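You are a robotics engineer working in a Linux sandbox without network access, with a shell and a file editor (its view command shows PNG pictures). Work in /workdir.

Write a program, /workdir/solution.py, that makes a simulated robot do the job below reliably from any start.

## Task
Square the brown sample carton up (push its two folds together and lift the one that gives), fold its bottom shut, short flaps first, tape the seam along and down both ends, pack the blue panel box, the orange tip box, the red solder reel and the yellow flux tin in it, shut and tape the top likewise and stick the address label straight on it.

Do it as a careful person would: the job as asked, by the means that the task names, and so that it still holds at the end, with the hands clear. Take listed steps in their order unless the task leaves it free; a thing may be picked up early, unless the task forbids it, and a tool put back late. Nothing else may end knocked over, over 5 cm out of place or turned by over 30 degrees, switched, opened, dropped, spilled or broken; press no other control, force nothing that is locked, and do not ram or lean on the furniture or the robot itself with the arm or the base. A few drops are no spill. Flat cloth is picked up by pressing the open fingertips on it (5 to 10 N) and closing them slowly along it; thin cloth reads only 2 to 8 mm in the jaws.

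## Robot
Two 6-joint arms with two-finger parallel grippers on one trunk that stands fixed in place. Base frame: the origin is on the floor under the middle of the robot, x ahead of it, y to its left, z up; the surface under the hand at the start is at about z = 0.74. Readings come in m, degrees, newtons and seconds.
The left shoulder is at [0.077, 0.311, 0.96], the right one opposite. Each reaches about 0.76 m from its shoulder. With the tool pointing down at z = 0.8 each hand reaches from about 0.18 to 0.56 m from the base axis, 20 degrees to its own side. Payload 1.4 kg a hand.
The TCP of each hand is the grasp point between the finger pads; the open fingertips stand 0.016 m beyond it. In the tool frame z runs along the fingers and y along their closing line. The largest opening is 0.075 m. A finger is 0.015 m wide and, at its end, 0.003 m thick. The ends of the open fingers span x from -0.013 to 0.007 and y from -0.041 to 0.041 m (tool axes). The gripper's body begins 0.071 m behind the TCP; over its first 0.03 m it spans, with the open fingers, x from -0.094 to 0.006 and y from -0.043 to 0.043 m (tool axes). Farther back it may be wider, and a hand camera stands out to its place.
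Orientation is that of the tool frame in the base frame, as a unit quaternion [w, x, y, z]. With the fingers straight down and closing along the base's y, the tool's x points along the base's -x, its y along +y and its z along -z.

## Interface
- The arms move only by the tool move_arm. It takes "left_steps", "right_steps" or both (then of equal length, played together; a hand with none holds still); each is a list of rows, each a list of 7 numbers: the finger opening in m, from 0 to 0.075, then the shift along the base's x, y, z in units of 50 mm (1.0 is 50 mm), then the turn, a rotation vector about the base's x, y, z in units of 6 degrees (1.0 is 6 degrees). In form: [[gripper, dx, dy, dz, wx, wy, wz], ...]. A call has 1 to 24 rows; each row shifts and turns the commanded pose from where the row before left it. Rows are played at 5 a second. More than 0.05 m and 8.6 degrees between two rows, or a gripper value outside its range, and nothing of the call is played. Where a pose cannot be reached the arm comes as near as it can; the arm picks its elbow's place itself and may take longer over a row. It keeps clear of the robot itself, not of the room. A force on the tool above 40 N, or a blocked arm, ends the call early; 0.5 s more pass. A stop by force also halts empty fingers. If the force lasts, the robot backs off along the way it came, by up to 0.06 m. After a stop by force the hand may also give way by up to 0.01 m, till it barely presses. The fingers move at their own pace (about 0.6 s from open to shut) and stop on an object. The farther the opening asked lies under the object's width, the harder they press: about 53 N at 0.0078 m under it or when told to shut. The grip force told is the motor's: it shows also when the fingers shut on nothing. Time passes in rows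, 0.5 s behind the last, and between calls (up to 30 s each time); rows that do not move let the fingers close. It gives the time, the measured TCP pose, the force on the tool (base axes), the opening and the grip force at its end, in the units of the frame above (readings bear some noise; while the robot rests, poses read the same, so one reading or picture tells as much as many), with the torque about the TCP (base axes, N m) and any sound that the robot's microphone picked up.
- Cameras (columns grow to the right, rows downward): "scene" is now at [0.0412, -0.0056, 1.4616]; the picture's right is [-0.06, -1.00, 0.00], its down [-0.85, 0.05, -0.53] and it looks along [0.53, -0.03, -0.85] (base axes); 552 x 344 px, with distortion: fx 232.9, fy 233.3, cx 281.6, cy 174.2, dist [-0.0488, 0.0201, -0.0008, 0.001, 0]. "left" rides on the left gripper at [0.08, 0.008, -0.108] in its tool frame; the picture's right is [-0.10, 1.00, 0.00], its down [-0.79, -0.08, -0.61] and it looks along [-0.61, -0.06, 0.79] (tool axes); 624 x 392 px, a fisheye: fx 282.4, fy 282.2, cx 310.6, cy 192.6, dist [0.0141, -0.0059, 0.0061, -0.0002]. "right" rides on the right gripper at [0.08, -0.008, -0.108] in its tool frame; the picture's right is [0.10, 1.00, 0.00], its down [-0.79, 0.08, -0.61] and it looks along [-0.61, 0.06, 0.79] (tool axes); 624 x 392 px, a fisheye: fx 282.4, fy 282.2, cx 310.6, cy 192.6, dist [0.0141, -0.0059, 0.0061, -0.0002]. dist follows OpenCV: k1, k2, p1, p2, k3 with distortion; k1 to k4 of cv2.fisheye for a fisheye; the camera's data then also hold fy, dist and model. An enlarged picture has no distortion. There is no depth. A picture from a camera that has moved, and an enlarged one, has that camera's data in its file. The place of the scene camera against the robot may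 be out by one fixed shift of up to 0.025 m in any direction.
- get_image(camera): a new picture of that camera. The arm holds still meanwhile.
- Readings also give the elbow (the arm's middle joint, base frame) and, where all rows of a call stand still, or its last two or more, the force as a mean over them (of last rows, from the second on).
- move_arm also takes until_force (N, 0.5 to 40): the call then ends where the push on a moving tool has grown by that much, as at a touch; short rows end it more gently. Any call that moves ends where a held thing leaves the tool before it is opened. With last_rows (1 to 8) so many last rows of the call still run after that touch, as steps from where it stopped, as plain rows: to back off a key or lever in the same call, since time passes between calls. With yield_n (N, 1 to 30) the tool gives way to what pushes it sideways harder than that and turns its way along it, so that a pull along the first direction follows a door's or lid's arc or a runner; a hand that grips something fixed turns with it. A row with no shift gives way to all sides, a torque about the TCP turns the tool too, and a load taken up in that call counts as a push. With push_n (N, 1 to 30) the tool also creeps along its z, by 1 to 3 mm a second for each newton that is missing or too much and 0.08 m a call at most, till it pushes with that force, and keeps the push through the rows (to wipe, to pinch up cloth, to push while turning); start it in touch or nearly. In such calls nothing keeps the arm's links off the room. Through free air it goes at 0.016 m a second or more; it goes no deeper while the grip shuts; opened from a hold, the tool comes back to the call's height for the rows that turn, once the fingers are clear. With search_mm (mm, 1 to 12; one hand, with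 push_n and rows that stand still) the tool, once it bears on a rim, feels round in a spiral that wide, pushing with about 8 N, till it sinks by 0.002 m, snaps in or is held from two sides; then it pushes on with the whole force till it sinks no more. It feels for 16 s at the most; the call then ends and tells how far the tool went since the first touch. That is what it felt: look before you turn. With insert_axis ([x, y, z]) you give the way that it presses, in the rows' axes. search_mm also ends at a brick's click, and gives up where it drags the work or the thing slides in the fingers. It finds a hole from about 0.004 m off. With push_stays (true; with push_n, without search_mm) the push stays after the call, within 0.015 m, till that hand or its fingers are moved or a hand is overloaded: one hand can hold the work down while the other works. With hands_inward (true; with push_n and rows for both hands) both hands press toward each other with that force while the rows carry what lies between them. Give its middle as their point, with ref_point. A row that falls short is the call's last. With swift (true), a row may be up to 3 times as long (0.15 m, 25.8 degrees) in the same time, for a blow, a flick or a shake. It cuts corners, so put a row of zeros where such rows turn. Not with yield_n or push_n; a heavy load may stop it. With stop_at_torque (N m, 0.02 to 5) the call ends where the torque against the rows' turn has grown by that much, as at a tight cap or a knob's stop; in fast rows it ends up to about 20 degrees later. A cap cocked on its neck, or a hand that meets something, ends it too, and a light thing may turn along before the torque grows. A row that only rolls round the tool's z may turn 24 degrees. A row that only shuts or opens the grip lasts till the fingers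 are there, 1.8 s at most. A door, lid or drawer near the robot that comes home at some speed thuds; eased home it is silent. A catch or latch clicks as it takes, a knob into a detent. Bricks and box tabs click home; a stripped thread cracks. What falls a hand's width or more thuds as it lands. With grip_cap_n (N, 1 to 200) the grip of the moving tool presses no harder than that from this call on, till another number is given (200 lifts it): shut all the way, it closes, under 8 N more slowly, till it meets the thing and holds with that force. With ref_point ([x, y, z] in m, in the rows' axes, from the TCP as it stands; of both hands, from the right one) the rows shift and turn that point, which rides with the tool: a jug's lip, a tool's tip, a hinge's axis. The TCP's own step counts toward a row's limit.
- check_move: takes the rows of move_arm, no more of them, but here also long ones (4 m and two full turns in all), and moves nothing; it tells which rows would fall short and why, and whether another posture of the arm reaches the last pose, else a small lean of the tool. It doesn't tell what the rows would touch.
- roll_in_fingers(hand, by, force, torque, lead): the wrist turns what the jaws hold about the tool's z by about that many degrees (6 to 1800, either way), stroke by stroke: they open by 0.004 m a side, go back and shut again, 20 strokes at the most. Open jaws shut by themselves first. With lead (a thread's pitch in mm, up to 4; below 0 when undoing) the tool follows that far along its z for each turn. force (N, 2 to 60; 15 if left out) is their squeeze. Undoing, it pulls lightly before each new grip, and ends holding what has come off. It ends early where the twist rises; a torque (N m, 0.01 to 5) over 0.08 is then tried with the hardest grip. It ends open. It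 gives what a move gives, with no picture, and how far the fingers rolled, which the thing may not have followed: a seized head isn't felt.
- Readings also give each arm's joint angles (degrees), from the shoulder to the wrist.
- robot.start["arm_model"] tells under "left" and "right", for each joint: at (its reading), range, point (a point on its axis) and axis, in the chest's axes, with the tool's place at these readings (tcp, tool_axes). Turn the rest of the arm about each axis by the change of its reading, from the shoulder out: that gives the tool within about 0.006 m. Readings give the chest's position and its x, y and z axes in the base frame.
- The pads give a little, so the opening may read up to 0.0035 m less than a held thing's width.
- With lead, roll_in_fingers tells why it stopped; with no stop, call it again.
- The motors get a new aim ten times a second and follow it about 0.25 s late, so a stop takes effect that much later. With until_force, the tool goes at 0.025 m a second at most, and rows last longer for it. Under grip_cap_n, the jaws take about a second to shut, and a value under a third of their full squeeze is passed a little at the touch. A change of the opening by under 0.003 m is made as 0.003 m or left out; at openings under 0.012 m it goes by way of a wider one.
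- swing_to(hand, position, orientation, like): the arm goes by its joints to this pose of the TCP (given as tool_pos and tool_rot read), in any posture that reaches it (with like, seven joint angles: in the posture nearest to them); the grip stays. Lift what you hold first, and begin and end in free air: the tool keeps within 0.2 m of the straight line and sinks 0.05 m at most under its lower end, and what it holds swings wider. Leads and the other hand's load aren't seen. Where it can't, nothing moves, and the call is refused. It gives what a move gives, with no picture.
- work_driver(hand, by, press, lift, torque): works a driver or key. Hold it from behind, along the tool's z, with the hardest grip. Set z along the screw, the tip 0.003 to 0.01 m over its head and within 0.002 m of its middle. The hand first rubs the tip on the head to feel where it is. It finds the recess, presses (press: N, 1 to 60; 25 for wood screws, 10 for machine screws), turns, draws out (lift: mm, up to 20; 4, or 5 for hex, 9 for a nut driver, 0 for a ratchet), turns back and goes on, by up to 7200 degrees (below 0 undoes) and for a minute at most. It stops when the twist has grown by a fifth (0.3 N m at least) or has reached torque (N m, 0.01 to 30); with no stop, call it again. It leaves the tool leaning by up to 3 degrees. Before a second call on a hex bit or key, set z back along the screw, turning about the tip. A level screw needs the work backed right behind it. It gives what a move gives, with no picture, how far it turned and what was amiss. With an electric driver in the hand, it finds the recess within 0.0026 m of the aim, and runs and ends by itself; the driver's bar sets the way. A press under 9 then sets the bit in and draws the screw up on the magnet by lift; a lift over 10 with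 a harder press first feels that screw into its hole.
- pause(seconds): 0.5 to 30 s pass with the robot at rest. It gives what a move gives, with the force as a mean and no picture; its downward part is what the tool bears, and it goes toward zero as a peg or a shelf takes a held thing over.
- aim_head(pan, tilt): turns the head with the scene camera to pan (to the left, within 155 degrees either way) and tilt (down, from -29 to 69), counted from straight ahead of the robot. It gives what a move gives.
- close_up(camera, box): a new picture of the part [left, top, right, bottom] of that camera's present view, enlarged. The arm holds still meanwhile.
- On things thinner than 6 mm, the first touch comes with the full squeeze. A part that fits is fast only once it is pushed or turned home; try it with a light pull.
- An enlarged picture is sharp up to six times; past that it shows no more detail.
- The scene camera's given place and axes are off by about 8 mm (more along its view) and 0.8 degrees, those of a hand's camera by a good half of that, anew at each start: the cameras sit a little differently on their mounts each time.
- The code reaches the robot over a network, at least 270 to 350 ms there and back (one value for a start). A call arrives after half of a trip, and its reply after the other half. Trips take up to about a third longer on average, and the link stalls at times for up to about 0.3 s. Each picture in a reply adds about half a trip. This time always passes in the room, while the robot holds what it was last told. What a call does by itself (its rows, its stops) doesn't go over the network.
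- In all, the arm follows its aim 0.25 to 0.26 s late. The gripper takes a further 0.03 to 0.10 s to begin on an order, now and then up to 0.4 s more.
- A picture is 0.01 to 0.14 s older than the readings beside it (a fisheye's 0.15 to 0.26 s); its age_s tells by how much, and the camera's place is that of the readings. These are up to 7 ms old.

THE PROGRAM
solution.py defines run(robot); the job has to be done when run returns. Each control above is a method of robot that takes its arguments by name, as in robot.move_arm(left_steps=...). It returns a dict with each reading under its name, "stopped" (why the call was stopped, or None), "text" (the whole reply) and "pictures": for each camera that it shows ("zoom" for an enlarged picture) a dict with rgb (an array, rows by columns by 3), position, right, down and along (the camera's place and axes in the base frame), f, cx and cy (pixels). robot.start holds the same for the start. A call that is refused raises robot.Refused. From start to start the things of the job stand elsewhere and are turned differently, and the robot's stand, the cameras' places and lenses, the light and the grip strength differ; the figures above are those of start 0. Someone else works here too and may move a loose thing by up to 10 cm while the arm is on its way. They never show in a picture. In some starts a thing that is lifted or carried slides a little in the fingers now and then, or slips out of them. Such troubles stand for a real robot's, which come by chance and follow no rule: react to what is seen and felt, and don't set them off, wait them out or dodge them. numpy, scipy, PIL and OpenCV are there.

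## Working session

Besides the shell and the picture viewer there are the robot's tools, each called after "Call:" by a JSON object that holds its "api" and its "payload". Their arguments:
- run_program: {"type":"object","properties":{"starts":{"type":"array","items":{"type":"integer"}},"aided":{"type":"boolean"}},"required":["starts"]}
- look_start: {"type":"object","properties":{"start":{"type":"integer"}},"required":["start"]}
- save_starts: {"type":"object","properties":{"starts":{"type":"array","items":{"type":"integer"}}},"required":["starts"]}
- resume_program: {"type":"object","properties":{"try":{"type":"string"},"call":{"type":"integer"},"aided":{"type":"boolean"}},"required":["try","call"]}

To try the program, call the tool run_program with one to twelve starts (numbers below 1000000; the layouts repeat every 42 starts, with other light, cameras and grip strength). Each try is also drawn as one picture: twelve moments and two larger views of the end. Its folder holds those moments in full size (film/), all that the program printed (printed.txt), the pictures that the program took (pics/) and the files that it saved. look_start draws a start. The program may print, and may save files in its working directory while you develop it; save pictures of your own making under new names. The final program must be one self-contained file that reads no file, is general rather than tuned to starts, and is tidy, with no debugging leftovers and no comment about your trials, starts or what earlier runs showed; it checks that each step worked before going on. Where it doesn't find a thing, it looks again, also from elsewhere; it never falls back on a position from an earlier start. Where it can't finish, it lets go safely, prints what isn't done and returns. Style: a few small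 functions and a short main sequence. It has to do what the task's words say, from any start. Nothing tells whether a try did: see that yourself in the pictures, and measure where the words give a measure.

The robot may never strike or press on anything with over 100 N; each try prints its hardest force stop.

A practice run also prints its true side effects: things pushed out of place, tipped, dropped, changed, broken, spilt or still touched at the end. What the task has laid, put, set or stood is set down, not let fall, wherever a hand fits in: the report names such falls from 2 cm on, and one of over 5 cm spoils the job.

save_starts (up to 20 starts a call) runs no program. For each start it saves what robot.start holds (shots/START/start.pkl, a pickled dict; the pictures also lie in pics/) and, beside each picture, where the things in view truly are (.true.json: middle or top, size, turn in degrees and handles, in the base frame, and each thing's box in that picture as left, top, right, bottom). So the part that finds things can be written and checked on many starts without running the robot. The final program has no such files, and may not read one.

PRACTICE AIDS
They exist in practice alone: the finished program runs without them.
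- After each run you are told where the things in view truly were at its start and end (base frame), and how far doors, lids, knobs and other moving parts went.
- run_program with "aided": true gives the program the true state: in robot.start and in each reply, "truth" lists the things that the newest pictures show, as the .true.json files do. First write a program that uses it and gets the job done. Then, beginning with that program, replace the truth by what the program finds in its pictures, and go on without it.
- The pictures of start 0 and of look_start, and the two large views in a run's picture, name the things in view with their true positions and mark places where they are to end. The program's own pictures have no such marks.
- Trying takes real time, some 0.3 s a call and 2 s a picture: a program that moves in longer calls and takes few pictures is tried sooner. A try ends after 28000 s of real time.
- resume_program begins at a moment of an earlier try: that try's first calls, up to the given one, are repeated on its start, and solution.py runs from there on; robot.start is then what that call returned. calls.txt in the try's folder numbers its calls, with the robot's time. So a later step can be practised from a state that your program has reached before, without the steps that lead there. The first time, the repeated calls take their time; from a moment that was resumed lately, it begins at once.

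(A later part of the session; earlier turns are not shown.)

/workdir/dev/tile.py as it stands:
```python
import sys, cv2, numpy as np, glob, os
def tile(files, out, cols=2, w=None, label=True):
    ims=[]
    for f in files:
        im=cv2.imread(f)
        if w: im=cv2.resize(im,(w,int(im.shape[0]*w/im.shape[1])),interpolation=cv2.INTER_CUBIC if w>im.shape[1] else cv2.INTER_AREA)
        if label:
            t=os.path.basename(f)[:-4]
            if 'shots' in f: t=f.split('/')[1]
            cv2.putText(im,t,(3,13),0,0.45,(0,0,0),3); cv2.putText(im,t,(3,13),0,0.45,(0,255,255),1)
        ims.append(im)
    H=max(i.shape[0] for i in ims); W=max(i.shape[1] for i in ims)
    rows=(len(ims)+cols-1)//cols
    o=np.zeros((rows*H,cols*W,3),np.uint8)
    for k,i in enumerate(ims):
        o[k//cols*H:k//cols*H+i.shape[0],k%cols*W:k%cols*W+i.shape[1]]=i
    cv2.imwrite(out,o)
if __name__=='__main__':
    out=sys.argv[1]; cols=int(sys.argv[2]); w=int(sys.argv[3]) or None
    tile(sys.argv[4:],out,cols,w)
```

```bash
cd /workdir && cat src/g_carry.py src/h_flaps.py src/i_gun.py src/j_tape.py; cat dev/x3.py; cat dev/dbg.py
```

```text
# ---------------------------------------------------------------- moving the squared carton

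BOTTOM_UP, UPRIGHT = .171, .1                           # the height of the upper creases


def work_spot(bench, yaw):
    """A place that suits both arms, and where the carton has room to turn."""
    def score(spot):
        return min(bench.room(spot.at(z=.02)[None], CARTON), .19) - .25 * norm(spot.at() - vec(.39, -.02, TABLE))
    return max((Spot(x, y, yaw) for x in np.arange(max(.3, bench.near + .105), .52, .01)
                for y in np.arange(-.12, .12, .01)), key=score)


def pinched(bench, path, half, force):
    """Stages that carry the carton between two fingertips; path lists their middle and the way from left to right."""
    def way(hand, lean, tilt, roll):
        def aim(middle, azimuth, off=0.):
            inward, away = SIDE[hand] * heading(azimuth), heading(azimuth + 90)
            axes = rot(np.cross(away, Z), tilt) @ leaning(heading(180 + SIDE[hand] * roll), 0, inward, lean)
            return touching(middle - (half + off) * inward, axes, inward).pressing(force * inward * (off == 0))
        return [aim(*path[0], .04).moved(.03 * Z), aim(*path[0], .012), *(aim(*place) for place in path),
                aim(*path[-1], .012), aim(*path[-1], .04).moved(.03 * Z)]
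    return together(way, bench.obstacles(CARTON), (30, 24), (0, 15, -15, 30, -30, 45, -45), (50, 42, 65))


def carry(bench, plan):
    stages = bench.approach(CARTON, lambda spot: plan(spot)[0])
    bench.arms.follow(stages[0])
    bench.arms.stroke(*stages[1:])


def tip_over(bench, hold, reach, rest, goal):
    """Lifts the carton by a point (y, z) of its end walls, so that it swings round, and sets it down at the goal.

    reach is the point's distance from the farthest lower edge, and rest its height afterwards.
    """
    def plan(spot):
        start, azimuth = spot.at(0, *hold), wrap(spot.yaw + 90, 180) - 90
        roll, level = -np.sign(hold[0]) * spot.axes[:, 1], spot.at(0, hold[0])
        high = level + .05 * roll + (reach + .022) * Z
        path = [(point, azimuth) for point in (start, level + (reach - .017) * Z, level + .02 * roll + (reach + .008) * Z)]
        path += [(high + part * (goal.at(z=reach + .012) - high), azimuth + part * (goal.yaw - azimuth)) for part in (0, .5, 1)]
        return pinched(bench, path + [(goal.at(z=rest), goal.yaw)], LENGTH / 2, 4.5)
    carry(bench, plan)


def stand_up(bench):
    """Scoops up the near upper flap, carries the carton by it, and tips it over its far lower edge at the work spot."""
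    def plan(spot):
        def way(hand, first, skew, last, offset):
            def aim(pitch, slope, width=0., part=0., lift=0.):
                bend = (slope - pitch) * (width == 0) + 4 * part * (width > 0)
                body = spot.toward(goal, part).axes @ spin(0, -pitch)
                foot = (1 - part) * spot.at(0, .123, lift) + part * goal.at(0, -WIDTH / 2, lift)
                axes = body @ spin(0, pitch - slope) @ spin(2, -SIDE[hand] * skew) @ frame(Y, -SIDE[hand] * X)
                edge = foot + body @ vec(-SIDE[hand] * offset, -BOTTOM_UP - FLAP * cos(bend), .155 + FLAP * sin(bend))
                return Aim(edge, axes, width, vec(0, -SIDE[hand] * width / 2 * (1 - part), -.022))

            start = aim(0, first, .062).opened(.075)
            scoop = [aim(part * first, first, width) for part, width in ((.2, .06), (.5, .04), (.75, .022), (.85, 0))]
            carried = [aim(slope - 4, slope, 0, part, .014) for part, slope in np.linspace((0, first), (1, last), 6)]
            return [start.moved(-.07 * start.axes[:, 2]), start, *scoop, aim(first - 19, first), *carried,
                    aim(last - 6, last, 0, 1), aim(last, last, .014, 1), aim(90, last, .035, 1)]
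        return either(way, bench.obstacles(CARTON), (20, 30, 40, 50), (20, 30, 10), (84, 78, 72), (0, .04))[0]

    arms, goal = bench.arms, work_spot(bench, -90)
    for _ in range(4):
        bench.park()
        stages = bench.approach(CARTON, plan)
        hand, = stages[0]
        arms.follow(stages[0])
        arms.glide(*stages[1:5], step=.008)
        arms.wait(.5)
        if arms.width(hand) > .001 and arms.glide(*stages[5:], step=.01):
            bench.kinds[CARTON], bench.spots[CARTON] = Standing(BOTTOM_UP, 'short'), goal
        arms.let_go(hand, .04)
        bench.find(CARTON)
        if isinstance(bench.kinds[CARTON], Standing):
            return
    raise Trouble('the carton cannot be stood up')


def bring(bench, yaw):
    """Slides and turns the standing carton to the work spot, at this yaw."""
    for _ in range(7):
        goal = work_spot(bench, yaw)
        if bench.spots[CARTON].apart(goal) < .018:
            return

        def stroke(spot):
            sense = np.sign(goal.yaw - spot.yaw)
            azimuth = wrap(spot.yaw + 88 + 8 * sense, 90) - 88 - 8 * sense
            turn = np.clip(goal.yaw - spot.yaw, -138 - azimuth, -36 - azimuth)
            return azimuth, goal._replace(yaw=spot.yaw + turn, bend=spot.bend)

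        def plan(spot):
            azimuth, end = stroke(spot)
            places = [spot.toward(end, part) for part in np.linspace(0, 1, 7)]
            path = [(place.at(z=bench.kinds[CARTON].rim - .025 + .004 * (place is not places[0])),
                     azimuth + place.yaw - spot.yaw) for place in places]
            return pinched(bench, path, LENGTH / 2 if abs(sin(azimuth - spot.yaw)) < .5 else WIDTH / 2, 6)

        carry(bench, plan)
        bench.spots[CARTON] = stroke(bench.spots[CARTON])[1]
        bench.find(CARTON)
    raise Trouble('the carton does not come to its place')


# ---------------------------------------------------------------- folding the flaps

def at_flap(bench, side, half, angle, axes, off, crease):
    """Shut fingertips that fold the flap on the +x side of this spot, or stand off it. crease is its moment in N m."""
    flap, radius = side.axes @ spin(1, -angle), np.interp(angle, (30, 90), (.044, .054))
    aim = touching(side.at(half, 0, bench.kinds[CARTON].rim) + flap @ vec(.002 + off, 0, radius), axes, -flap[:, 0])
    across = crease / radius * np.interp(angle, (-5, 10, 35, 90, 140), (0, .9, 1, .75, .6))
    return aim if off else aim.pressing(NONE, -flap @ vec(across, 0, 2 * (5 < angle < 80)))


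def fold_pair(bench, plan, back):
    """Folds two opposite flaps at once, so that the carton stays put, and holds them till the creases have set."""
    for _ in range(3):
        stages = bench.approach(CARTON, plan)
        if (bench.arms.follow(*stages[:-back], within=.005, tries=2, limit=15, most=.035)
                and bench.arms.follow(stages[-back - 1], most=.015)):
            bench.arms.wait(30)
            bench.arms.glide(*stages[-back:], step=.012)
            return
        bench.arms.withdraw(*SIDE)
        bench.find(CARTON)
    raise Trouble('the flaps do not fold')


def fold_short(bench, most):
    def plan(spot):
        def way(hand, turn):
            side = spot.shifted(turn=90 + 90 * SIDE[hand])

            def aim(angle, off=0.):
                axes = leaning(heading(side.yaw + SIDE[hand] * turn), min(42, 168 - angle))
                return at_flap(bench, side, .112, angle, axes, off, .26)
            return [aim(0, .025).moved(.05 * Z), aim(0, .025), *map(aim, angles),
                    *(aim(angle, .004) for angle in (120, 95, 70)), aim(70, .004).moved(.09 * Z)]
        return together(way, bench.obstacles(CARTON) + bench.kinds[CARTON].boxes(spot)[3:], (0, 12, 24))[0]

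    angles = np.linspace(0, most, 12)
    fold_pair(bench, plan, 4)
    bench.kinds[CARTON] = bench.kinds[CARTON]._replace(pair='long')
    bench.spots[CARTON] = bench.spots[CARTON]._replace(bend=0)
    bench.find(CARTON)


def fold_long(bench):
    def plan(spot):
        def way(hand, tilt, lean):
            side = spot.shifted(turn=180 - 90 * SIDE[hand])

            def aim(angle, off=0.):
                axes = leaning(-SIDE[hand] * spot.axes[:, 0], 10 + SIDE[hand] * 25 + tilt, -side.axes[:, 0],
                               26 - 4 * SIDE[hand] + lean + angle / 9)
                return at_flap(bench, side, .0765, angle, axes, off, .4)
            return [aim(0, .025).moved(.05 * Z), aim(0, .025), *map(aim, range(0, 91, 10)),
                    *(aim(angle, .012) for angle in (80, 55, 30)), aim(20, .025).moved(.04 * Z)]
        return together(way, bench.obstacles(CARTON), (0, -10, 10), (0, 8, 16))[0]

    fold_pair(bench, plan, 4)
    bench.spots[CARTON] = bench.spots[CARTON]._replace(bend=50)
    bench.find(CARTON)


# ---------------------------------------------------------------- handling the tape gun

ROLLER, BALANCE, GUN_WEIGHT = vec(.141, -.05, .029), vec(.015, 0, .026), 4 * Z
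GUN_BALLS = np.vstack([beads((-.14, -.017, .029), (-.02, -.017, .029), .018, 6),
                       beads((.09, -.03, .029), ROLLER, .026, 2),
                       np.c_[vec(.037, .0075, .029) + .028 * spin(2, np.arange(0, 360, 60))[..., 0], np.full(6, .031)]])
TO_MOVE = [Hold(vec(x, -.017, .029), frame(vec(sin(slant), 0, -cos(slant)), -X))
           for x, slant in ((-.06, 18), (-.068, 8), (-.076, 0), (-.088, -10))]
TO_TAPE = Hold(vec(-.05, -.017, .025), frame(vec(sin(10), 0, -cos(10)), X))     # the wrist half a turn round


def over_gun(hold, spot, height, grip=0.):
    return hold.aim(spot.at(*BALANCE) + height * Z, spot.axes, BALANCE, grip)


def holds_gun(bench):
    return .016 < bench.arms.width('right') < .03


def take_gun(bench, hold):
    """Lifts the gun by its handle, and returns where it lay."""
    arms = bench.arms
    for _ in range(4):
        stages = bench.approach(GUN, lambda spot: [{'right': over_gun(hold, spot, up, .06)} for up in (.09, .035, 0)])
        arms.follow(*stages, within=.003, limit=8)
        arms.grip('right', 0)
        arms.wait(.5)
        if holds_gun(bench):
            spot = bench.spots.pop(GUN)
            arms.load['right'] = hold.load(GUN_BALLS)
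            arms.glide(*({'right': over_gun(hold, spot, up).pressing(NONE, GUN_WEIGHT)} for up in (.01, .09)), step=.01)
            return spot
        arms.let_go('right', .06)
    raise Trouble('the tape gun cannot be gripped')


def put_gun(bench, hold, spot):
    arms = bench.arms
    above, near = ({'right': over_gun(hold, spot, up).pressing(NONE, GUN_WEIGHT)} for up in (.1, .025))
    bench.go(above)
    arms.follow(near)
    arms.glide({'right': over_gun(hold, spot, -.002)}, step=.005)
    arms.let_go('right', .06, .08)
    del arms.load['right']
    bench.spots[GUN] = spot
    bench.find(GUN)


def gun_rest(bench):
    """A free spot off to the right, where the gun lies so that the hand can take it either way round."""
    def room(spot):
        balls = placed(GUN_BALLS, spot.at(), spot.axes)
        free = min(box.gap(balls).min() for box in bench.furniture[1:] + bench.things(GUN) + TRUNK)
        on_table = min(balls[4:, 0].min() - bench.near, balls[4:, 1].min() - bench.right) - .03
        aside = (np.linalg.norm((balls[:, :2] - (.42, 0)) * (.7, 1), axis=1) - balls[:, 3]).min()
        return min(free / .035, 1) + min(on_table / .02, 0) + 4 * min(aside, .34)

    def ease(spot):
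        aims = [over_gun(hold, spot, up, .06) for hold in (TO_MOVE[1], TO_TAPE) for up in (0, .1)]
        return comfort('right', aims, bench.obstacles(GUN)).min()

    spots = [Spot(x, y, angle_of(x - .06, y + .3) + turn) for x in np.arange(.22, .56, .02)
             for y in np.arange(-.6, -.15, .025) for turn in (70, 85, 100, -70, -85, -100)]
    return max(sorted(spots, key=room)[-600:], key=lambda spot: room(spot) + 2 * min(ease(spot), .6))


def easiest_hold(bench, *spots):
    """The hold that suits the gun best at all these spots, and its score."""
    scores = [comfort('right', [over_gun(hold, spot, up, .06) for spot in spots for up in (0, .09)],
                      bench.obstacles(GUN)).min().clip(max=.7) for hold in TO_MOVE]
    return TO_MOVE[np.argmax(scores)], max(scores)


def move_gun(bench, goal):
    for _ in range(3):
        if easiest_hold(bench, bench.spots[GUN])[1] < .4:
            drag(bench, GUN, vec(.037, .0075, .058), .045 * X, 12)      # the handle is too near the trunk
    hold = easiest_hold(bench, bench.spots[GUN], goal)[0]
    take_gun(bench, hold)
    put_gun(bench, hold, goal)


# ---------------------------------------------------------------- taping

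def on_top(bench, spot, x=0., y=0., z=0.):
    return spot.at(x, y, bench.kinds[CARTON].rim + .0035 + z)


def holding_shut(bench, spot):
    """The left fingers, astride the seam at its left end, close both long flaps and hold them down."""
    def way(hand, tilt):
        def aim(angle):
            width = min(.075, 2 * (.0765 - .056 * sin(angle) + .003 * cos(angle)))
            return Aim(on_top(bench, spot, -.088, 0, .056 * cos(angle)), leaning(-spot.axes[:, 0], tilt), width, TIP + .006 * X)
        return [aim(45).moved(.06 * Z), aim(45).moved(.01 * Z),
                *(aim(angle).pressing(NONE, -5 * Z) for angle in (55, 65, 75, 85)), aim(90).pressing(-10 * Z)]
    return either(way, bench.obstacles(CARTON), (42, 34, 26), hands=['left'])[0]


def rolling(bench, spot, x, z, push=NONE, tip=0):
    """The gun upright, its roller at this place over the seam."""
    axes = spot.axes @ spin(1, -tip) @ np.column_stack([-Z, X, -Y])
    return {'right': TO_TAPE.aim(on_top(bench, spot, x, .005, z), axes, ROLLER).pressing(spot.axes @ push, GUN_WEIGHT)}


def lay_strip(bench):
    """Rolls tape up the right end wall and along the seam to past its middle."""
    arms = bench.arms
    bench.park('left')
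    rest = take_gun(bench, TO_TAPE)
    bench.approach(CARTON, lambda spot: [rolling(bench, spot, .17, .03)])
    arms.follow(*bench.approach(CARTON, lambda spot: holding_shut(bench, spot)), limit=12, tries=2)
    spot = bench.spots[CARTON] = bench.spots[CARTON]._replace(bend=90)
    spot = bench.find(CARTON)
    arms.follow(*(rolling(bench, spot, x, z) for x, z in ((.16, -.02), (.145, -.05), (.133, -.05))))
    arms.follow(*(rolling(bench, spot, .124, z, -4 * X) for z in (-.05, -.035, -.02, -.005)),
                rolling(bench, spot, .12, .009, -3 * X - 3 * Z),
                *(rolling(bench, spot, x, .0125, -6 * Z) for x in (.105, .08, .05, .02, -.01, -.04)), tries=2)
    bench.rest = rest
def aside(b): b.home=b.spots[GUN]; move_gun(b,gun_rest(b)); b.park(); b.find(CARTON)
def run(robot):
    steps(robot,[('aside',aside),('square',square_up),('stand',stand_up),('short',lambda b: fold_short(b,147)),('turn',lambda b: bring(b,-40)),('long',fold_long),('strip',lay_strip),('peek',peek)])


# ---- development hooks
import pickle, time, traceback
np.set_printoptions(precision=4, suppress=True, linewidth=220)
class D: n=0; warn=0; truth={}; fresh={}; pics=[]; hist={}; t=0; keep=0; tag=''
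def log(*a):
    s=' '.join(str(np.round(x,4)) if isinstance(x,(np.ndarray,float)) else '(%.3f,%.3f,%.0f,%.0f)'%x if isinstance(x,Spot) else str(x) for x in a)
    open('log.txt','a').write(s+'\n')
def mm(v): return np.round(np.asarray(v)*1000).astype(int)
_call=Arms.call
def call(s,name,**k):
    r=_call(s,name,**k); D.n+=1; D.t=r.get('t',D.t)
    T={t['name'].replace('brown sample carton','C'):t for t in r.get('truth',[])}
    if r.get('pictures'):
        D.fresh=T; D.truth.update(T)
        if D.keep:
            for pic in r['pictures'].values(): D.pics.append(dict(n=D.n,tag=D.tag,pic=pic,truth=T,reading={k:v for k,v in s.reading.items() if k not in('pictures','text','truth','arm_model')}))
    extra=[l for l in r['text'].split('\n') if not l.startswith(('left_','right_','chest','head','t: ','left joints','right joints','truth','stops so far','hardest press'))]
    if extra and name not in('close_up','get_image') and extra!=['heard: rip']: D.warn+=1; D.warn<40 and log('  !',D.n,name,str(extra).replace('; the commanded pose is now the measured one','').replace(' (the readings are from after the stop)','').replace(', approached as far as the arm can','')[:200])
    return r
Arms.call=call
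def st(a,tag=''):
    o=[f'#{D.n} t={D.t}',tag]
    for h in SIDE:
        if h in a.aim: o+=[h[0].upper(),mm(a.point(h,a.aim[h].at)),'e',mm(a.point(h,a.aim[h].at)-a.aim[h].point),'F',np.round(a.reading[h+'_ft_force']).astype(int),'w',a.width(h)]
    log(*o)
def ct():
    c=D.fresh.get('C'); o=[]
    if c: o+=['C',c['centre'],c['yaw'],c['tilt']]
    o+=[''.join(w[0] for w in k.split()[1:])+'=%d'%t['now'] for k,t in sorted(D.fresh.items()) if 'now' in t]
    log('    true',*o)
def dump(): pickle.dump(D.pics,open('pics.pkl','wb'))
def true_spot(name,T=None):
    T=T or D.truth; t=T.get({CARTON:'C',GUN:'red tape gun'}.get(name,name))
    if not t: return None
    s=Spot(*t['centre'][:2],t['yaw'])
    return s.shifted(.075) if name==CARTON else s
def errors(b):
    o=[]
    for n,s in b.spots.items():
        t=true_spot(n); p=b.kinds[n].period
        o.append(n.split()[-1]+(' ?' if not t else ' %d,%d,%d'%(*mm(s.at()-t.at())[:2],wrap(s.yaw-t.yaw,p) if p else 0)))
    return ' | '.join(o)
def mark(b,name):
    a=b.arms; robot=a.robot; a.robot=None; a.reading={k:v for k,v in a.reading.items() if k not in('pictures','truth','arm_model')}
    w=b.whole; keep=w.colour,w.picture; w.colour=np.zeros(w.colour.shape,np.uint8); w.picture={k:v for k,v in w.picture.items() if k!='rgb'}
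    det=b.__dict__.pop('detail',None)
    import io,zlib
    class P(pickle.Pickler):
        def persistent_id(s,o): return o.__name__ if isinstance(o,type) and globals().get(o.__name__) is o else None
    f=io.BytesIO(); P(f).dump((D.n,b)); D.hist[name]=(D.n,zlib.compress(f.getvalue())); a.robot=robot; w.colour,w.picture=keep; b.detail=det
    pickle.dump(D.hist,open('state.pkl','wb')); log('== %s  call %d  t=%.0f'%(name,D.n,D.t))
def unmark(blob,robot=None):
    import io,zlib
    class U(pickle.Unpickler):
        def persistent_load(s,n): return globals()[n]
    D.n,b=U(io.BytesIO(zlib.decompress(blob))).load(); b.arms.robot=robot; return b
def carton_truth(b):
    T=D.fresh; k=b.kinds[CARTON]; c=T.get('C')
    if not c: return None
    if isinstance(k,Flat): return true_spot(CARTON,T)
    if isinstance(k,Tube): return Spot(*c['centre'][:2],c['yaw'])
    t=T.get('C inside')
    if 'C left wall' in T and 'C right wall' in T:
        l,r=vec(*T['C left wall']['centre']),vec(*T['C right wall']['centre']); return Spot(*((l+r)/2)[:2],angle_of(*(r-l)[:2]))
    if t: return Spot(*t['top'][:2],t['yaw'])
_find=Bench.find
def find(b,name):
    s=_find(b,name); t=carton_truth(b) if name==CARTON else true_spot(name,D.fresh); p=b.kinds[name].period
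    o=['#%d t=%.0f'%(D.n,D.t),'find',name.split()[-1],'(%.3f,%.3f,%.0f,%.0f)'%s,'m%.2f'%b.misfit]
    if t: o+=['err %d,%d,%d'%(*mm(s.at()-t.at())[:2],wrap(s.yaw-t.yaw,p) if p else 0)]
    if name==CARTON and D.fresh: o+=['tilt',D.fresh.get('C',{}).get('tilt')]+[''.join(w[0] for w in k.split()[1:])+'=%d'%t['now'] for k,t in sorted(D.fresh.items()) if 'now' in t]
    log(*o); return s
Bench.find=find
_match=Bench.match
def match(b,name,*a):
    s=_match(b,name,*a)
    if s is None: log('   no match',name,'m%.2f'%b.misfit)
    return s
Bench.match=match
def V(f,v=1):
    def g(b):
        D.verbose=v
        try: f(b)
        finally: D.verbose=0
    return g
_together=together
def together(way,*a,**k):
    r=_together(way,*a,**k)
    if r[1]<.4 and 'at_folds' not in way.__qualname__: log('  low comfort',way.__qualname__.split('.')[0],'%.2f'%r[1])
    return r
_either=either
def either(way,*a,**k):
    r=_either(way,*a,**k)
    if r[1]<.4: log('  low comfort',way.__qualname__.split('.')[0],'%.2f'%r[1])
    return r
def peek(b,tag='',point=None,half=.19):
    b.close(b.spots[CARTON].at(z=.1) if point is None else point,half); st(b.arms,tag); ct()
RESUME=None
def steps(robot,STEPS):
    import base64
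    global RESUME
    t=time.time(); b=None; names=[n for n,_ in STEPS]
    try:
        if RESUME:
            def off(e):
                r=unmark(base64.b64decode(e[1])).arms.reading
                return sum(norm(vec(*r[k])-robot.start[k]) for k in('left_tool_pos','right_tool_pos'))+1e-4*abs(r['t']-robot.start.get('t',0))
            RESUME=min(RESUME,key=off)
            b=unmark(base64.b64decode(RESUME[1]),robot); b.arms.reading={**b.arms.reading,**robot.start}; STEPS=STEPS[names.index(RESUME[0])+1:] if RESUME[0] in names else STEPS
        else: b=Bench(Arms(robot)); b.calibrate(); b.survey(); log(b.fix,'edges',mm([b.near,b.back,b.left,b.right])); mark(b,'survey')
        for name,f in STEPS:
            D.tag=name; D.b=b; f(b); mark(b,name)
    except Exception: log(traceback.format_exc()[-700:])
    log('real %.0f sim %.0f calls %d'%(time.time()-t,D.t,D.n)); dump()
def why(hand,aims,obstacles,load=None):
    c=comfort(hand,aims,obstacles,load); i=int(c.argmin()); aim=aims[i]; q=joints(hand,aim); m=np.minimum(q-LOW,HIGH-q)
    if m.min()/14<=c[i]+1e-6: return '%s[%d] %.2f J%d=%.0f'%(hand[0],i,c[i],m.argmin()+1,q[m.argmin()])
    best=min(obstacles+TRUNK,key=lambda box: comfort(hand,[aim],[box],load)[0]+1e-6*(box is not TRUNK[0])); tool=hand_balls(aim.grip)
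    if load is not None: tool=np.vstack([tool,load])
    B=arm_balls(hand,q,tool); g=best.gap(B); k=int((g+np.r_[np.full(13,-.03),-np.minimum(.2*(TIP[2]-tool[:,2]),.022)]).argmin())
    return '%s[%d] %.2f %s gap %d to %s'%(hand[0],i,c[i],'link%d'%k if k<13 else 'tool%s'%mm(tool[k-13,:3]),g[k]*1000,mm(best.middle))
_glide=Arms.glide
def glide(a,*S,**k):
    if D.split and len(S)>1: return all([glide(a,s,**k) for s in S])
    r=_glide(a,*S,**k); s=S[-1]
    if D.verbose>1: D.b.close(D.b.spots[CARTON].at(z=.08),.2)
    if D.verbose:
        o=['#%d'%D.n]
        for h in s: o+=[h[0].upper(),mm(a.point(h,s[h].at)-s[h].point),np.round(a.reading[h+'_ft_force']).astype(int),'w%d'%(a.width(h)*1000)]
        for h in s if D.joints else (): o+=['q',np.round(joints(h,s[h])).astype(int),np.round(np.delete(a.reading[h+'_joint angles'],2)).astype(int),'lead',np.round(a.lead[h],1)]
        if D.verbose>1: o+=[mm(D.fresh.get('C',{}).get('centre',[0,0])[:2]),D.fresh.get('C',{}).get('yaw'),D.fresh.get('C',{}).get('tilt')]+[''.join(w[0] for w in k.split()[1:])+'=%d'%t['now'] for k,t in sorted(D.fresh.items()) if 'now' in t and abs(t['now'])>1.5]
        if D.zs: o+=['%s=%d'%(''.join(w[0] for w in k.split()),round(t['centre'][2]*1000-740)) for k,t in sorted(D.fresh.items()) if k.startswith('C ') and 'centre' in t]
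        log(*o)
    return r
Arms.glide=glide; D.verbose=0; D.joints=0; D.split=0; D.zs=0
```

```bash
cd /workdir && cat src/d_things.py src/e_bench.py
```

```text
# ---------------------------------------------------------------- the things

LENGTH, WIDTH, HEIGHT, FLAP = .227, .157, .1, .075      # the carton's outside
CARTON, GUN, FEEDER = 'carton', 'tape gun', 'label feeder'


class Spot(NamedTuple):
    """Where a thing stands on the table, how it is turned, and how far the carton's creases are bent."""
    x: float
    y: float
    yaw: float
    bend: float = 0.

    @property
    def axes(self):
        return spin(2, self.yaw)

    def at(self, x=0., y=0., z=0.):
        return vec(self.x, self.y, TABLE) + self.axes @ vec(x, y, z)

    def shifted(self, x=0., y=0., turn=0.):
        return Spot(*self.at(x, y)[:2], self.yaw + turn, self.bend)

    def toward(self, other, part):
        return Spot(*(vec(*self) + part * (vec(*other) - self)))

    def apart(self, other):
        """How far a point a hand's width from the middle is from its place in the other spot."""
        return norm(self.at() - other.at()) + .1 * abs(np.radians(self.yaw - other.yaw))

    def box(self, x, y, z):
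        """The box over these three ranges of the thing's own axes."""
        low, high = np.transpose([x, y, z])
        return Box(self.at(*(low + high) / 2), (high - low) / 2, self.axes)

    def block(self, length, width, height):
        return self.box((-length / 2, length / 2), (-width / 2, width / 2), (0, height))

    def drum(self, radius, heights, x=0., y=0.):
        rim = spin(2, np.arange(0, 360, 20))[..., 0] * radius
        return np.vstack([self.at(x, y, z) + rim for z in heights])


class Item(NamedTuple):
    colour: str
    size: tuple
    period: int             # the turn after which it looks the same; 0 if it is round
    bends = ()              # bends to try, from the least to the most, if it has creases

    def boxes(self, spot):
        return [spot.block(*self.size)]

    def looks(self, spot):
        solid = spot.block(*self.size).corners() if self.period else spot.drum(self.size[0] / 2, (0, self.size[2]))
        return [(self.colour, [solid])]


class Gun:
    """Lies on its side; x runs from the handle to the roller."""
    colour, size, period, bends = 'red', (.3, .125, .055), 360, ()

    def boxes(self, spot):
        return [spot.box((-.154, -.02), (-.03, -.004), (0, .045)), spot.box((-.018, .092), (-.035, .05), (0, .058)),
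                spot.box((-.005, .08), (-.048, .063), (0, .058)), spot.box((.08, .154), (-.063, -.02), (0, .055))]

    def looks(self, spot):
        return [('red', [spot.box((-.1535, -.03), (-.028, -.006), (.014, .044)).corners(),
                         spot.drum(.034, (.055,), .037, .0075)]),
                ('tape orange', [spot.drum(.055, (.005, .053), .037, .0075)]),
                ('dark', [spot.drum(.0125, (.004, .054), .141, -.05)])]


class Feeder:
    """The label hangs over its edge toward -y."""
    colour, size, period, bends = 'dark', (.12, .118, .075), 360, ()

    def boxes(self, spot):
        return [spot.block(*self.size), spot.box((-.031, .031), (-.083, 0), (.07, .076))]

    def looks(self, spot):
        return [('white', [spot.box((-.031, .031), (-.083, .017), (.074, .075)).corners()]),
                ('dark', [spot.box((-.059, .059), (-.05, .059), (0, .075)).corners()])]


class Flat:
    """The carton as it comes; the fold that gives is toward +x, and the bottom flaps are toward -y."""
    colour, size, period, bends = 'card', (.372, .246, .008), 180, ()

    def boxes(self, spot):
        return [spot.block(*self.size)]

    def looks(self, spot):
        return [('card', [spot.block(*self.size).corners()])]


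class Tube:
    """The opened carton on its side; bend is the angle of its short walls to the table."""
    colour, size, period, bends = 'card', (.33, .246, .157), 180, (2, 45, 90, 120)

    def boxes(self, spot):
        shift, height = .152 * cos(spot.bend), .152 * sin(spot.bend) + .005
        return [spot.box((part * shift - .114 + min(0, shift / 3), part * shift + .114 + max(0, shift / 3)),
                         (-.123, .123), (part * height, (part + 1 / 3) * height)) for part in (0, 1 / 3, 2 / 3)]

    def looks(self, spot):
        floor = spot.block(LENGTH, .246, .004 + .004 * cos(spot.bend)).corners()
        return [('card', [np.vstack([floor, floor + spot.axes @ vec(cos(spot.bend), 0, sin(spot.bend)) * .153])])]


class Standing(NamedTuple):
    """The squared carton, x along its seam; bend is how far the pair of flaps being worked on is folded in."""
    rim: float              # the height of the upper creases
    pair: str
    colour, size, period, bends = 'card tape', (.3, .2, .24), 180, (-60, 0, 50, 95)

    def boxes(self, spot):
        short, long = (spot.bend, 0) if self.pair == 'short' else (90, spot.bend)
        flaps = []
        for turn, half, across, angle in ((0, .112, .072, short), (180, .112, .072, short),
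                                          (90, .0765, .11, long), (270, .0765, .11, long)):
            axes = spin(2, spot.yaw + turn) @ spin(1, -angle)
            flaps.append(Box(spot.shifted(turn=turn).at(half, 0, self.rim) + axes[:, 2] * FLAP / 2,
                             vec(.002, across, FLAP / 2), axes))
        return [spot.block(LENGTH, WIDTH, self.rim), *flaps]

    def looks(self, spot):
        return [(self.colour, [box.corners() for box in self.boxes(spot)])]


ITEMS = {'blue panel box': Item('blue', (.08, .046, .038), 180),
         'orange tip box': Item('orange tape', (.1, .032, .024), 180),
         'red solder reel': Item('red pink', (.052, .052, .032), 0),
         'yellow flux tin': Item('yellow', (.048, .048, .03), 0)}


PARKED = {hand: Aim(vec(.25, .4 * s, .99), leaning(heading(-160 * s))) for hand, s in SIDE.items()}


class Bench:
    """What is known of the table and the things on it."""

    def __init__(self, arms):
        self.arms = arms
        self.fix = np.zeros(6)
        self.kinds = {GUN: Gun(), CARTON: Flat(), FEEDER: Feeder(), **ITEMS}
        self.spots = {}
        self.furniture = [Box(vec(.5, 0, .72), vec(.5, 1, .1)), Box(vec(.85, 0, .9), vec(.25, .35, .15)),
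                          Box(vec(.5, .75, 1), vec(1, .2, 1))]
        self.park()
        arms.call('aim_head', pan=0, tilt=55)
        self.table = table_colour(self.picture('get_image', camera='scene'))
        self.wide()

    def picture(self, name, **arguments):
        return next(iter(self.arms.call(name, **arguments)['pictures'].values()))

    def wide(self):
        self.whole = View(self.picture('get_image', camera='scene'), self.table, self.fix)
        return self.whole

    def close(self, point, half):
        """An enlarged view that reaches `half` above and below the point."""
        size = self.whole.colour.shape[::-1]
        half = vec(1.4, 1) * half * self.whole.matrix[0, 0] / ((point - self.whole.origin) @ self.whole.axes[:, 2])
        middle = np.clip(self.whole.project(point), half, size - half)
        box = [int(edge) for edge in (*(middle - half), *(middle + half))]
        self.detail = View(self.picture('close_up', camera='scene', box=box), self.table, self.fix)
        return self.detail

    def from_hand(self, hand):
        picture = self.picture('get_image', camera=hand)
        return View(picture, table_colour(picture))

    def things(self, *but):
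        return [box for name, spot in self.spots.items() if name not in but for box in self.kinds[name].boxes(spot)]

    def obstacles(self, *but):
        return self.furniture + self.things(*but)

    def go(self, stage, *but):
        """Takes the hands through free air to their aims; an idle hand that is in the way is parked first."""
        def apart(hand):
            return arms.apart(hand, joints(hand, stage[hand]), stage[hand].grip)

        arms, obstacles = self.arms, self.obstacles(*but)
        idle = set(SIDE) - set(arms.load)
        for hand in sorted(stage, key=apart, reverse=True):
            if OTHER[hand] in idle and (apart(hand) < .04 or arms.plan(hand, stage[hand], obstacles) is None):
                arms.travel(OTHER[hand], PARKED[OTHER[hand]], obstacles)
            arms.travel(hand, stage[hand], obstacles)
            idle.discard(hand)

    def park(self, *hands):
        self.go({hand: PARKED[hand] for hand in hands or set(SIDE) - set(self.arms.load)})

    def calibrate(self):
        """Corrects the scene camera's pose by where it sees the fingertips."""
        sightings = []
        for pair in (((.28, .12, .86), (.5, -.1, .86)), ((.5, .1, .86), (.28, -.12, .86)),
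                     ((.38, .05, .86), (.44, -.28, .86)), ((.38, .07, .97), (.38, -.07, .97)),
                     ((.5, .2, .89), (.38, -.03, .86))):
            self.go({hand: Aim(vec(*point), leaning(-X, 15, -SIDE[hand] * Y, 35)) for hand, point in zip(SIDE, pair)})
            view = self.close(np.mean(pair, 0), .18)
            for hand, s in SIDE.items():
                tcp, axes = self.arms.pose(hand)
                sightings.append((view, tcp + vec(.002, .007 * s, 0), axes))     # a leaning hand droops
        self.fix, agreeing = camera_fix(sightings)
        self.park()
        if agreeing < 6:
            raise Trouble('the scene camera does not see the fingertips')

    def survey(self):
        """Finds the table's edges, the board at its back, the wall beside it, and all things."""
        top = self.wide().blobs('table', TABLE)[0]
        (self.near, self.right), (far, self.left) = np.percentile(top[:, :2], (.2, 99.8), axis=0)
        self.near += .005
        self.back = far - .21
        self.furniture = [Box(vec(self.near + .35, 0, TABLE - .1), vec(.36, 1, .1)),
                          Box(vec(far, (self.left + self.right) / 2, .9), vec(.21, .24, .16)),
                          Box(vec(.5, self.left + .22, 1), vec(1, .2, 1))]
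        for name in self.kinds:
            self.find(name)

    def hiding(self, name):
        """The outlines of what else is known to stand about."""
        return [self.furniture[1].corners(), TRUNK[0].corners()] * (name != CARTON) + [
            solid for other, spot in self.spots.items() if other != name and self.kinds[other].size[2] > .01
            for _, solids in self.kinds[other].looks(spot) for solid in solids]

    def patches(self, name, view):
        """The places on the table where the view shows the thing's colour."""
        kind = self.kinds[name]
        middles = [np.median(patch, 0) for patch in view.blobs(kind.colour, TABLE + .7 * kind.size[2], self.hiding(name))]
        return [Spot(x, y, 0) for x, y, _ in middles if self.near < x < self.back + .1 and self.right < y < self.left][:4]

    def match(self, name, view, guesses):
        """The spot near one of the guesses where the view shows this thing, or None."""
        kind, hiding = self.kinds[name], self.hiding(name)
        guesses = guesses + [guess._replace(bend=bend) for guess in guesses for bend in kind.bends]
        moves = [(.002, 0, 0, 0), (0, .002, 0, 0), *[(0, 0, .2 / kind.size[0], 0)] * bool(kind.period),
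                 *[(0, 0, 0, 2), (*.005 * heading(guesses[0].yaw)[:2], 0, 2)] * bool(kind.bends)]

        def spot_of(values):
            return Spot(*values[:3], np.clip(values[3], min(kind.bends, default=0), max(kind.bends, default=0)))

        spot = spot_of(view.fit(lambda values: kind.looks(spot_of(values)), guesses, np.array(moves), hiding))
        shares = [[view.share(solids, colours, hiding) for colours in (own, 'table')]
                  for own, solids in kind.looks(spot) if kind.colour in own]
        self.misfit = view.misfit(kind.looks(spot), hiding + [self.furniture[1].corners()])
        return spot if all(own > .2 and own > 2 * table for own, table in shares) and self.misfit < .25 else None

    def search(self, name, view):
        """Where the thing is in this view, however it is turned, or None."""
        last = self.spots.get(name, Spot(0, 0, -90))
        guesses = [Spot(place.x, place.y, last.yaw + turn - self.kinds[name].period / 2, last.bend)
                   for place in self.patches(name, view) for turn in range(0, self.kinds[name].period + 1, 15)]
        return self.match(name, view, guesses) if guesses else None

    def close_on(self, name, spot):
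        size = self.kinds[name].size
        return self.close(spot.at(z=size[2] / 2), .06 + .45 * max(size))

    def sightings(self, name):
        """Tries where the thing was, then all over the table, then again with the arms out of the way."""
        if name in self.spots:
            yield self.match(name, self.close_on(name, self.spots[name]), [self.spots[name]])
            self.wide()
        for _ in range(2):
            for place in self.patches(name, self.whole):
                yield self.search(name, self.close_on(name, place))
            self.park()
            self.wide()

    def find(self, name):
        spot = next(filter(None, self.sightings(name)), None)
        if spot is None:
            raise Trouble('the %s is nowhere to be seen' % name)
        self.spots[name] = spot
        return spot

    def approach(self, name, plan):
        """Goes to the first stage of plan(spot), afresh if the thing has moved by then. Returns the other stages."""
        for _ in range(4):
            spot = self.spots[name]
            stages = plan(spot)
            self.go(stages[0])
            if self.find(name).apart(spot) < .012:
                return stages[1:]
        raise Trouble('the %s does not stay in one place' % name)

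    def room(self, points, *but):
        """How far the points are from the nearest thing."""
        balls = np.c_[points, np.zeros(len(points))]
        return min(box.gap(balls).min() for box in self.furniture[1:] + self.things(*but))


def drag(bench, name, top, shift, press):
    """A fingertip presses on the thing's own point `top`, and slides the thing along the table."""
    def plan(spot):
        def way(hand, lean, turn):
            out = outward(hand, spot.at())
            aim = touching(spot.at(*top), leaning(spin(2, turn) @ -out, 0, out, lean), -Z)
            return [aim.moved(.05 * Z), aim.moved(.012 * Z), aim.pressing(-press * Z),
                    aim.moved(shift).pressing(-press * Z, .6 * press * unit(shift)),
                    aim.moved(shift).pressing(-press / 3 * Z), aim.moved(shift + .05 * Z)]
        return either(way, bench.obstacles(name), (15, 30, 42, 54, 66), (0, 45, -45))[0]

    near, *stages = bench.approach(name, plan)
    bench.arms.follow(near, within=.003)
    bench.arms.stroke(*stages)
    x, y, *rest = bench.spots[name]
    bench.spots[name] = Spot(x + shift[0], y + shift[1], *rest)
    bench.find(name)
```

```bash
cd /workdir && cat dev/x4.py dev/res dev/lg; ls runs 2>/dev/null | tail -5; ls
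```

```text
def run(robot):
    steps(robot,[('turn',0),('long',V(fold_long,2))])
#!/bin/bash
# res "<run prefix>:<mark> ..." <runner files...>: solution.py that goes on from any of these marks
cd /workdir; P=$1; shift
python3 - $P <<'PY'
import sys,pickle,base64,glob
o=[]
for a in sys.argv[1:]:
    r,m=a.split(':'); R=sorted(glob.glob('runs/'+r+'*'))[0]
    n,blob,*t=pickle.load(open(R+'/state.pkl','rb'))[m]
    o.append((m,base64.b64encode(blob).decode())); print(R,m,'call',n)
open('dev/_state.py','w').write('RESUME=%r\n'%(o,))
PY
dev/mk dev/dbg.py dev/_state.py "$@"
#!/bin/bash
# lg <run prefix> <from mark or -> [lines]: the log from that mark on
cd /workdir; for d in runs/$1*; do echo $d; if [ "${2:--}" = - ]; then cat $d/log.txt; else sed -n "/== $2 /,\$p" $d/log.txt; fi | grep -v -E '^ +(File|D.tag|~|raise|steps|Traceback)|^Traceback|^$' | sed -E 's/ [a-z]{2,3}f=-?[01]\b//g; s/ +/ /g; s/\[ /[/g; s/ w 0.0( |$)/ /g; s/; the commanded pose is now the measured one//; s/ bw=[0-9]+//; s/ rw=[0-9]+//' | cut -c1-170 | head -${3:-60}; done
077_start6
077_start8
078_start8
079_start8
080_start8
__pycache__
dev
pics
runs
shots
solution.py
src
start0
view
```

```bash
cd /workdir && dev/lg 080 - 80; ls runs/080_start8/pics | head -60
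```

```text
runs/080_start8
#169 t=400 find carton (0.390,-0.022,-34,1) m0.08 err 5,-1,1 tilt 90 lbf=82 lw=87 rbf=83
#171 L [0 -1 -2] [1 1 1] w0 R [1 2 0] [1 1 1] w0 [338 -81] -36.0 90 lbf=82 lw=87 rbf=83
#173 L [-3 -1 -3] [3 3 1] w0 R [1 3 3] [-2 -2 2] w0 [338 -81] -36.0 90 bbf=5 fbf=6 lbf=82 lw=88 rbf=83
#175 L [-7 0 -5] [5 6 4] w0 R [0 6 1] [-4 -6 3] w0 [338 -82] -37.0 90 bbf=13 fbf=15 lbf=83 lw=89 rbf=83
#177 L [-6 0 -5] [7 4 3] w0 R [0 5 0] [-3 -3 3] w0 [338 -82] -37.0 90 bbf=13 fbf=16 lbf=83 lw=89 rbf=83
#179 L [-2 6 -4] [3 6 3] w0 R [-6 -4 -8] [-6 -6 3] w0 [338 -82] -37.0 90 bbf=13 fbf=15 lbf=83 lw=89 rbf=83
#181 L [2 2 -4] [7 5 3] w0 R [-4 -5 -8] [-4 -5 3] w0 [339 -83] -39.0 90 bbf=13 fbf=15 lbf=83 lw=89 rbf=83
#183 L [7 7 -3] [6 7 4] w0 R [-6 -11 -9] [-8 -8 2] w0 [339 -83] -39.0 90 bbf=14 fbf=18 lbf=83 lw=89 rbf=83
#185 L [6 7 -3] [4 8 2] w0 R [-6 -9 -10] [-6 -9 2] w0 [339 -83] -39.0 90 bbf=15 fbf=20 lbf=83 lw=89 rbf=83
#187 L [8 9 -2] [5 8 4] w0 R [-7 -12 -9] [-8 -8 5] w0 [341 -83] -39.0 90 bbf=24 fbf=26 lbf=83 lw=89 rbf=83
#189 L [7 7 -3] [5 10 3] w0 R [-5 -10 -10] [-9 -10 5] w0 [342 -82] -40.0 90 bbf=27 fbf=27 lbf=84 lw=89 rbf=83
#191 L [2 -9 3] [4 5 1] w0 R [0 -5 -9] [-6 -6 2] w0 [348 -67] -42.0 90 bbf=59 btf=2 fbf=33 lbf=87 lw=89 rbf=88
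#193 L [-43 -18 -8] [3 -2 2] w0 R [8 28 13] [2 3 0] w0 [366 -37] -45.0 90 bbf=25 fbf=15 lbf=82 lw=89 rbf=84
#195 L [-1 -2 -7] [-1 -1 -2] w0 R [0 4 -5] [1 0 -1] w0 [366 -36] -45.0 90 bbf=25 fbf=15 lbf=82 lw=89 rbf=84
#196 t=423 find carton (0.421,0.016,-44,24) m0.00 err 1,-2,0 tilt 90 bbf=25 fbf=15 lbf=82 lw=89 rbf=84
#199 t=429 find carton (0.421,0.017,-44,26) m0.00 err 1,-2,0 tilt 90 bbf=25 fbf=15 lbf=82 lw=89 rbf=84
#201 L [-2 0 -5] [2 0 0] w0 R [-1 3 -1] [-2 -2 0] w0 [366 -36] -45.0 90 bbf=25 fbf=15 lbf=82 lw=89 rbf=84
#203 L [-1 -1 -2] [-2 1 -4] w0 R [0 2 -2] [1 1 0] w0 [366 -36] -45.0 90 bbf=25 fbf=15 lbf=82 lw=89 rbf=84
#205 L [-13 -10 1] [4 0 1] w0 R [6 12 10] [2 2 0] w0 [366 -36] -45.0 90 bbf=25 fbf=15 lbf=82 lw=89 rbf=84
#207 L [-6 -5 1] [0 0 0] w0 R [4 5 5] [0 0 0] w0 [366 -36] -45.0 90 bbf=25 fbf=15 lbf=82 lw=89 rbf=84
#209 L [-14 -4 -4] [4 2 2] w0 R [-1 9 -5] [0 0 2] w0 [365 -38] -45.0 90 bbf=26 fbf=19 lbf=82 lw=89 rbf=84
#211 L [-12 -4 -6] [-5 2 -2] w0 R [2 7 -3] [0 1 -1] w0 [364 -38] -45.0 90 bbf=27 fbf=18 lbf=83 lw=89 rbf=84
#213 L [-4 1 -8] [4 -1 2] w0 R [-5 -2 -6] [-3 -3 -1] w0 [364 -38] -45.0 90 bbf=27 fbf=17 lbf=83 lw=89 rbf=84
#215 L [-2 0 -8] [-2 0 -1] w0 R [-2 -2 -3] [-2 -3 -1] w0 [364 -38] -45.0 90 bbf=27 fbf=17 lbf=83 lw=89 rbf=84
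#217 L [4 5 -6] [-4 2 -1] w0 R [-7 -9 -9] [-1 0 2] w0 [365 -36] -46.0 90 bbf=27 fbf=17 lbf=83 lw=89 rbf=84
#219 L [4 5 -3] [0 0 0] w0 R [-4 -6 -7] [0 1 2] w0 [365 -34] -46.0 90 bbf=27 fbf=19 lbf=83 lw=89 rbf=84
#221 L [13 10 -1] [0 2 1] w0 R [-8 -10 -8] [-2 -3 1] w0 [367 -32] -47.0 90 bbf=27 fbf=20 lbf=83 lw=89 rbf=84
#223 L [12 9 -1] [4 4 1] w0 R [-6 -9 -8] [-3 0 2] w0 [368 -32] -47.0 90 bbf=28 fbf=21 lbf=83 lw=89 rbf=85
#225 L [22 13 1] [0 4 0] w0 R [-7 -12 -6] [-6 -4 6] w0 [371 -30] -48.0 90 bbf=30 fbf=24 lbf=83 lw=89 rbf=85
#227 L [1 -5 5] [3 2 2] w0 R [-2 -3 -7] [-5 -3 1] w0 [372 -24] -50.0 90 bbf=54 btf=2 fbf=30 lbf=87 lw=90 rbf=87
#229 L [6 0 3] [5 1 4] w0 R [-4 -6 -3] [-6 -4 2] w0 [375 -21] -51.0 90 bbf=61 btf=4 fbf=31 lbf=87 lw=90 rbf=87
#231 L [5 1 2] [0 3 2] w0 R [-2 -3 -3] [-5 -4 3] w0 [376 -19] -52.0 90 bbf=63 btf=4 fbf=33 lbf=88 lw=91 rbf=87
#233 L [7 4 2] [3 2 4] w0 R [0 -2 2] [-5 -2 3] w0 [381 -12] -55.0 90 bbf=72 btf=4 fbf=33 lbf=89 lw=91 rbf=87
#235 L [-23 -7 -10] [-2 2 0] w0 R [7 8 2] [0 1 1] w0 [394 14] -61.0 90 bbf=36 fbf=15 lbf=86 lw=90 rbf=84
#237 L [-12 -4 -1] [-2 0 0] w0 R [5 6 7] [-2 -2 -1] w0 [396 15] -61.0 91 bbf=36 fbf=15 lbf=86 lw=90 rbf=84
#239 L [-3 -2 -2] [2 -1 0] w0 R [3 2 2] [-1 -2 0] w0 [394 15] -61.0 90 bbf=36 fbf=15 lbf=86 lw=90 rbf=84
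#241 L [5 3 3] [-2 0 0] w0 R [0 -3 1] [0 0 1] w0 [394 16] -62.0 90 bbf=36 btf=2 fbf=15 lbf=86 lw=90 rbf=84
#243 L [3 2 0] [2 0 1] w0 R [-1 -2 -2] [2 3 0] w0 [394 17] -62.0 90 bbf=36 btf=2 fbf=15 lbf=86 lw=90 rbf=84
#245 L [0 0 0] [2 1 0] w0 R [-1 0 -1] [-1 0 0] w0 [395 19] -63.0 90 bbf=36 fbf=15 lbf=86 lw=90 rbf=84
#248 L [1 -10 26] [-4 1 -1] w0 R [16 11 31] [0 0 -1] w0 [395 20] -63.0 90 bbf=35 btf=2 fbf=15 lbf=86 lw=90 rbf=84
#249 t=503 find carton (0.462,0.056,-61,36) m0.00 err -1,-1,1 tilt 90 bbf=35 btf=2 fbf=15 lbf=86 lw=90 rbf=84
== long call 249 t=503
real 113 sim 503 calls 249
201_zoom.json
201_zoom.png
205_zoom.json
205_zoom.png
207_zoom.json
207_zoom.png
209_zoom.json
209_zoom.png
212_zoom.json
212_zoom.png
214_zoom.json
214_zoom.png
216_zoom.json
216_zoom.png
218_zoom.json
218_zoom.png
220_zoom.json
220_zoom.png
222_zoom.json
222_zoom.png
224_zoom.json
224_zoom.png
226_zoom.json
226_zoom.png
228_zoom.json
228_zoom.png
230_zoom.json
230_zoom.png
232_zoom.json
232_zoom.png
233_zoom.json
233_zoom.png
237_zoom.json
237_zoom.png
239_zoom.json
239_zoom.png
241_zoom.json
241_zoom.png
243_zoom.json
243_zoom.png
245_zoom.json
245_zoom.png
247_zoom.json
247_zoom.png
249_zoom.json
249_zoom.png
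251_zoom.json
251_zoom.png
253_zoom.json
253_zoom.png
255_zoom.json
255_zoom.png
257_zoom.json
257_zoom.png
259_zoom.json
259_zoom.png
261_zoom.json
261_zoom.png
264_zoom.json
264_zoom.png
```

```bash
cd /workdir && python3 dev/tile.py view/t.png 3 640 runs/080_start8/pics/{205,209,216,222,224,226}_zoom.png
```

```text
(no output)
```

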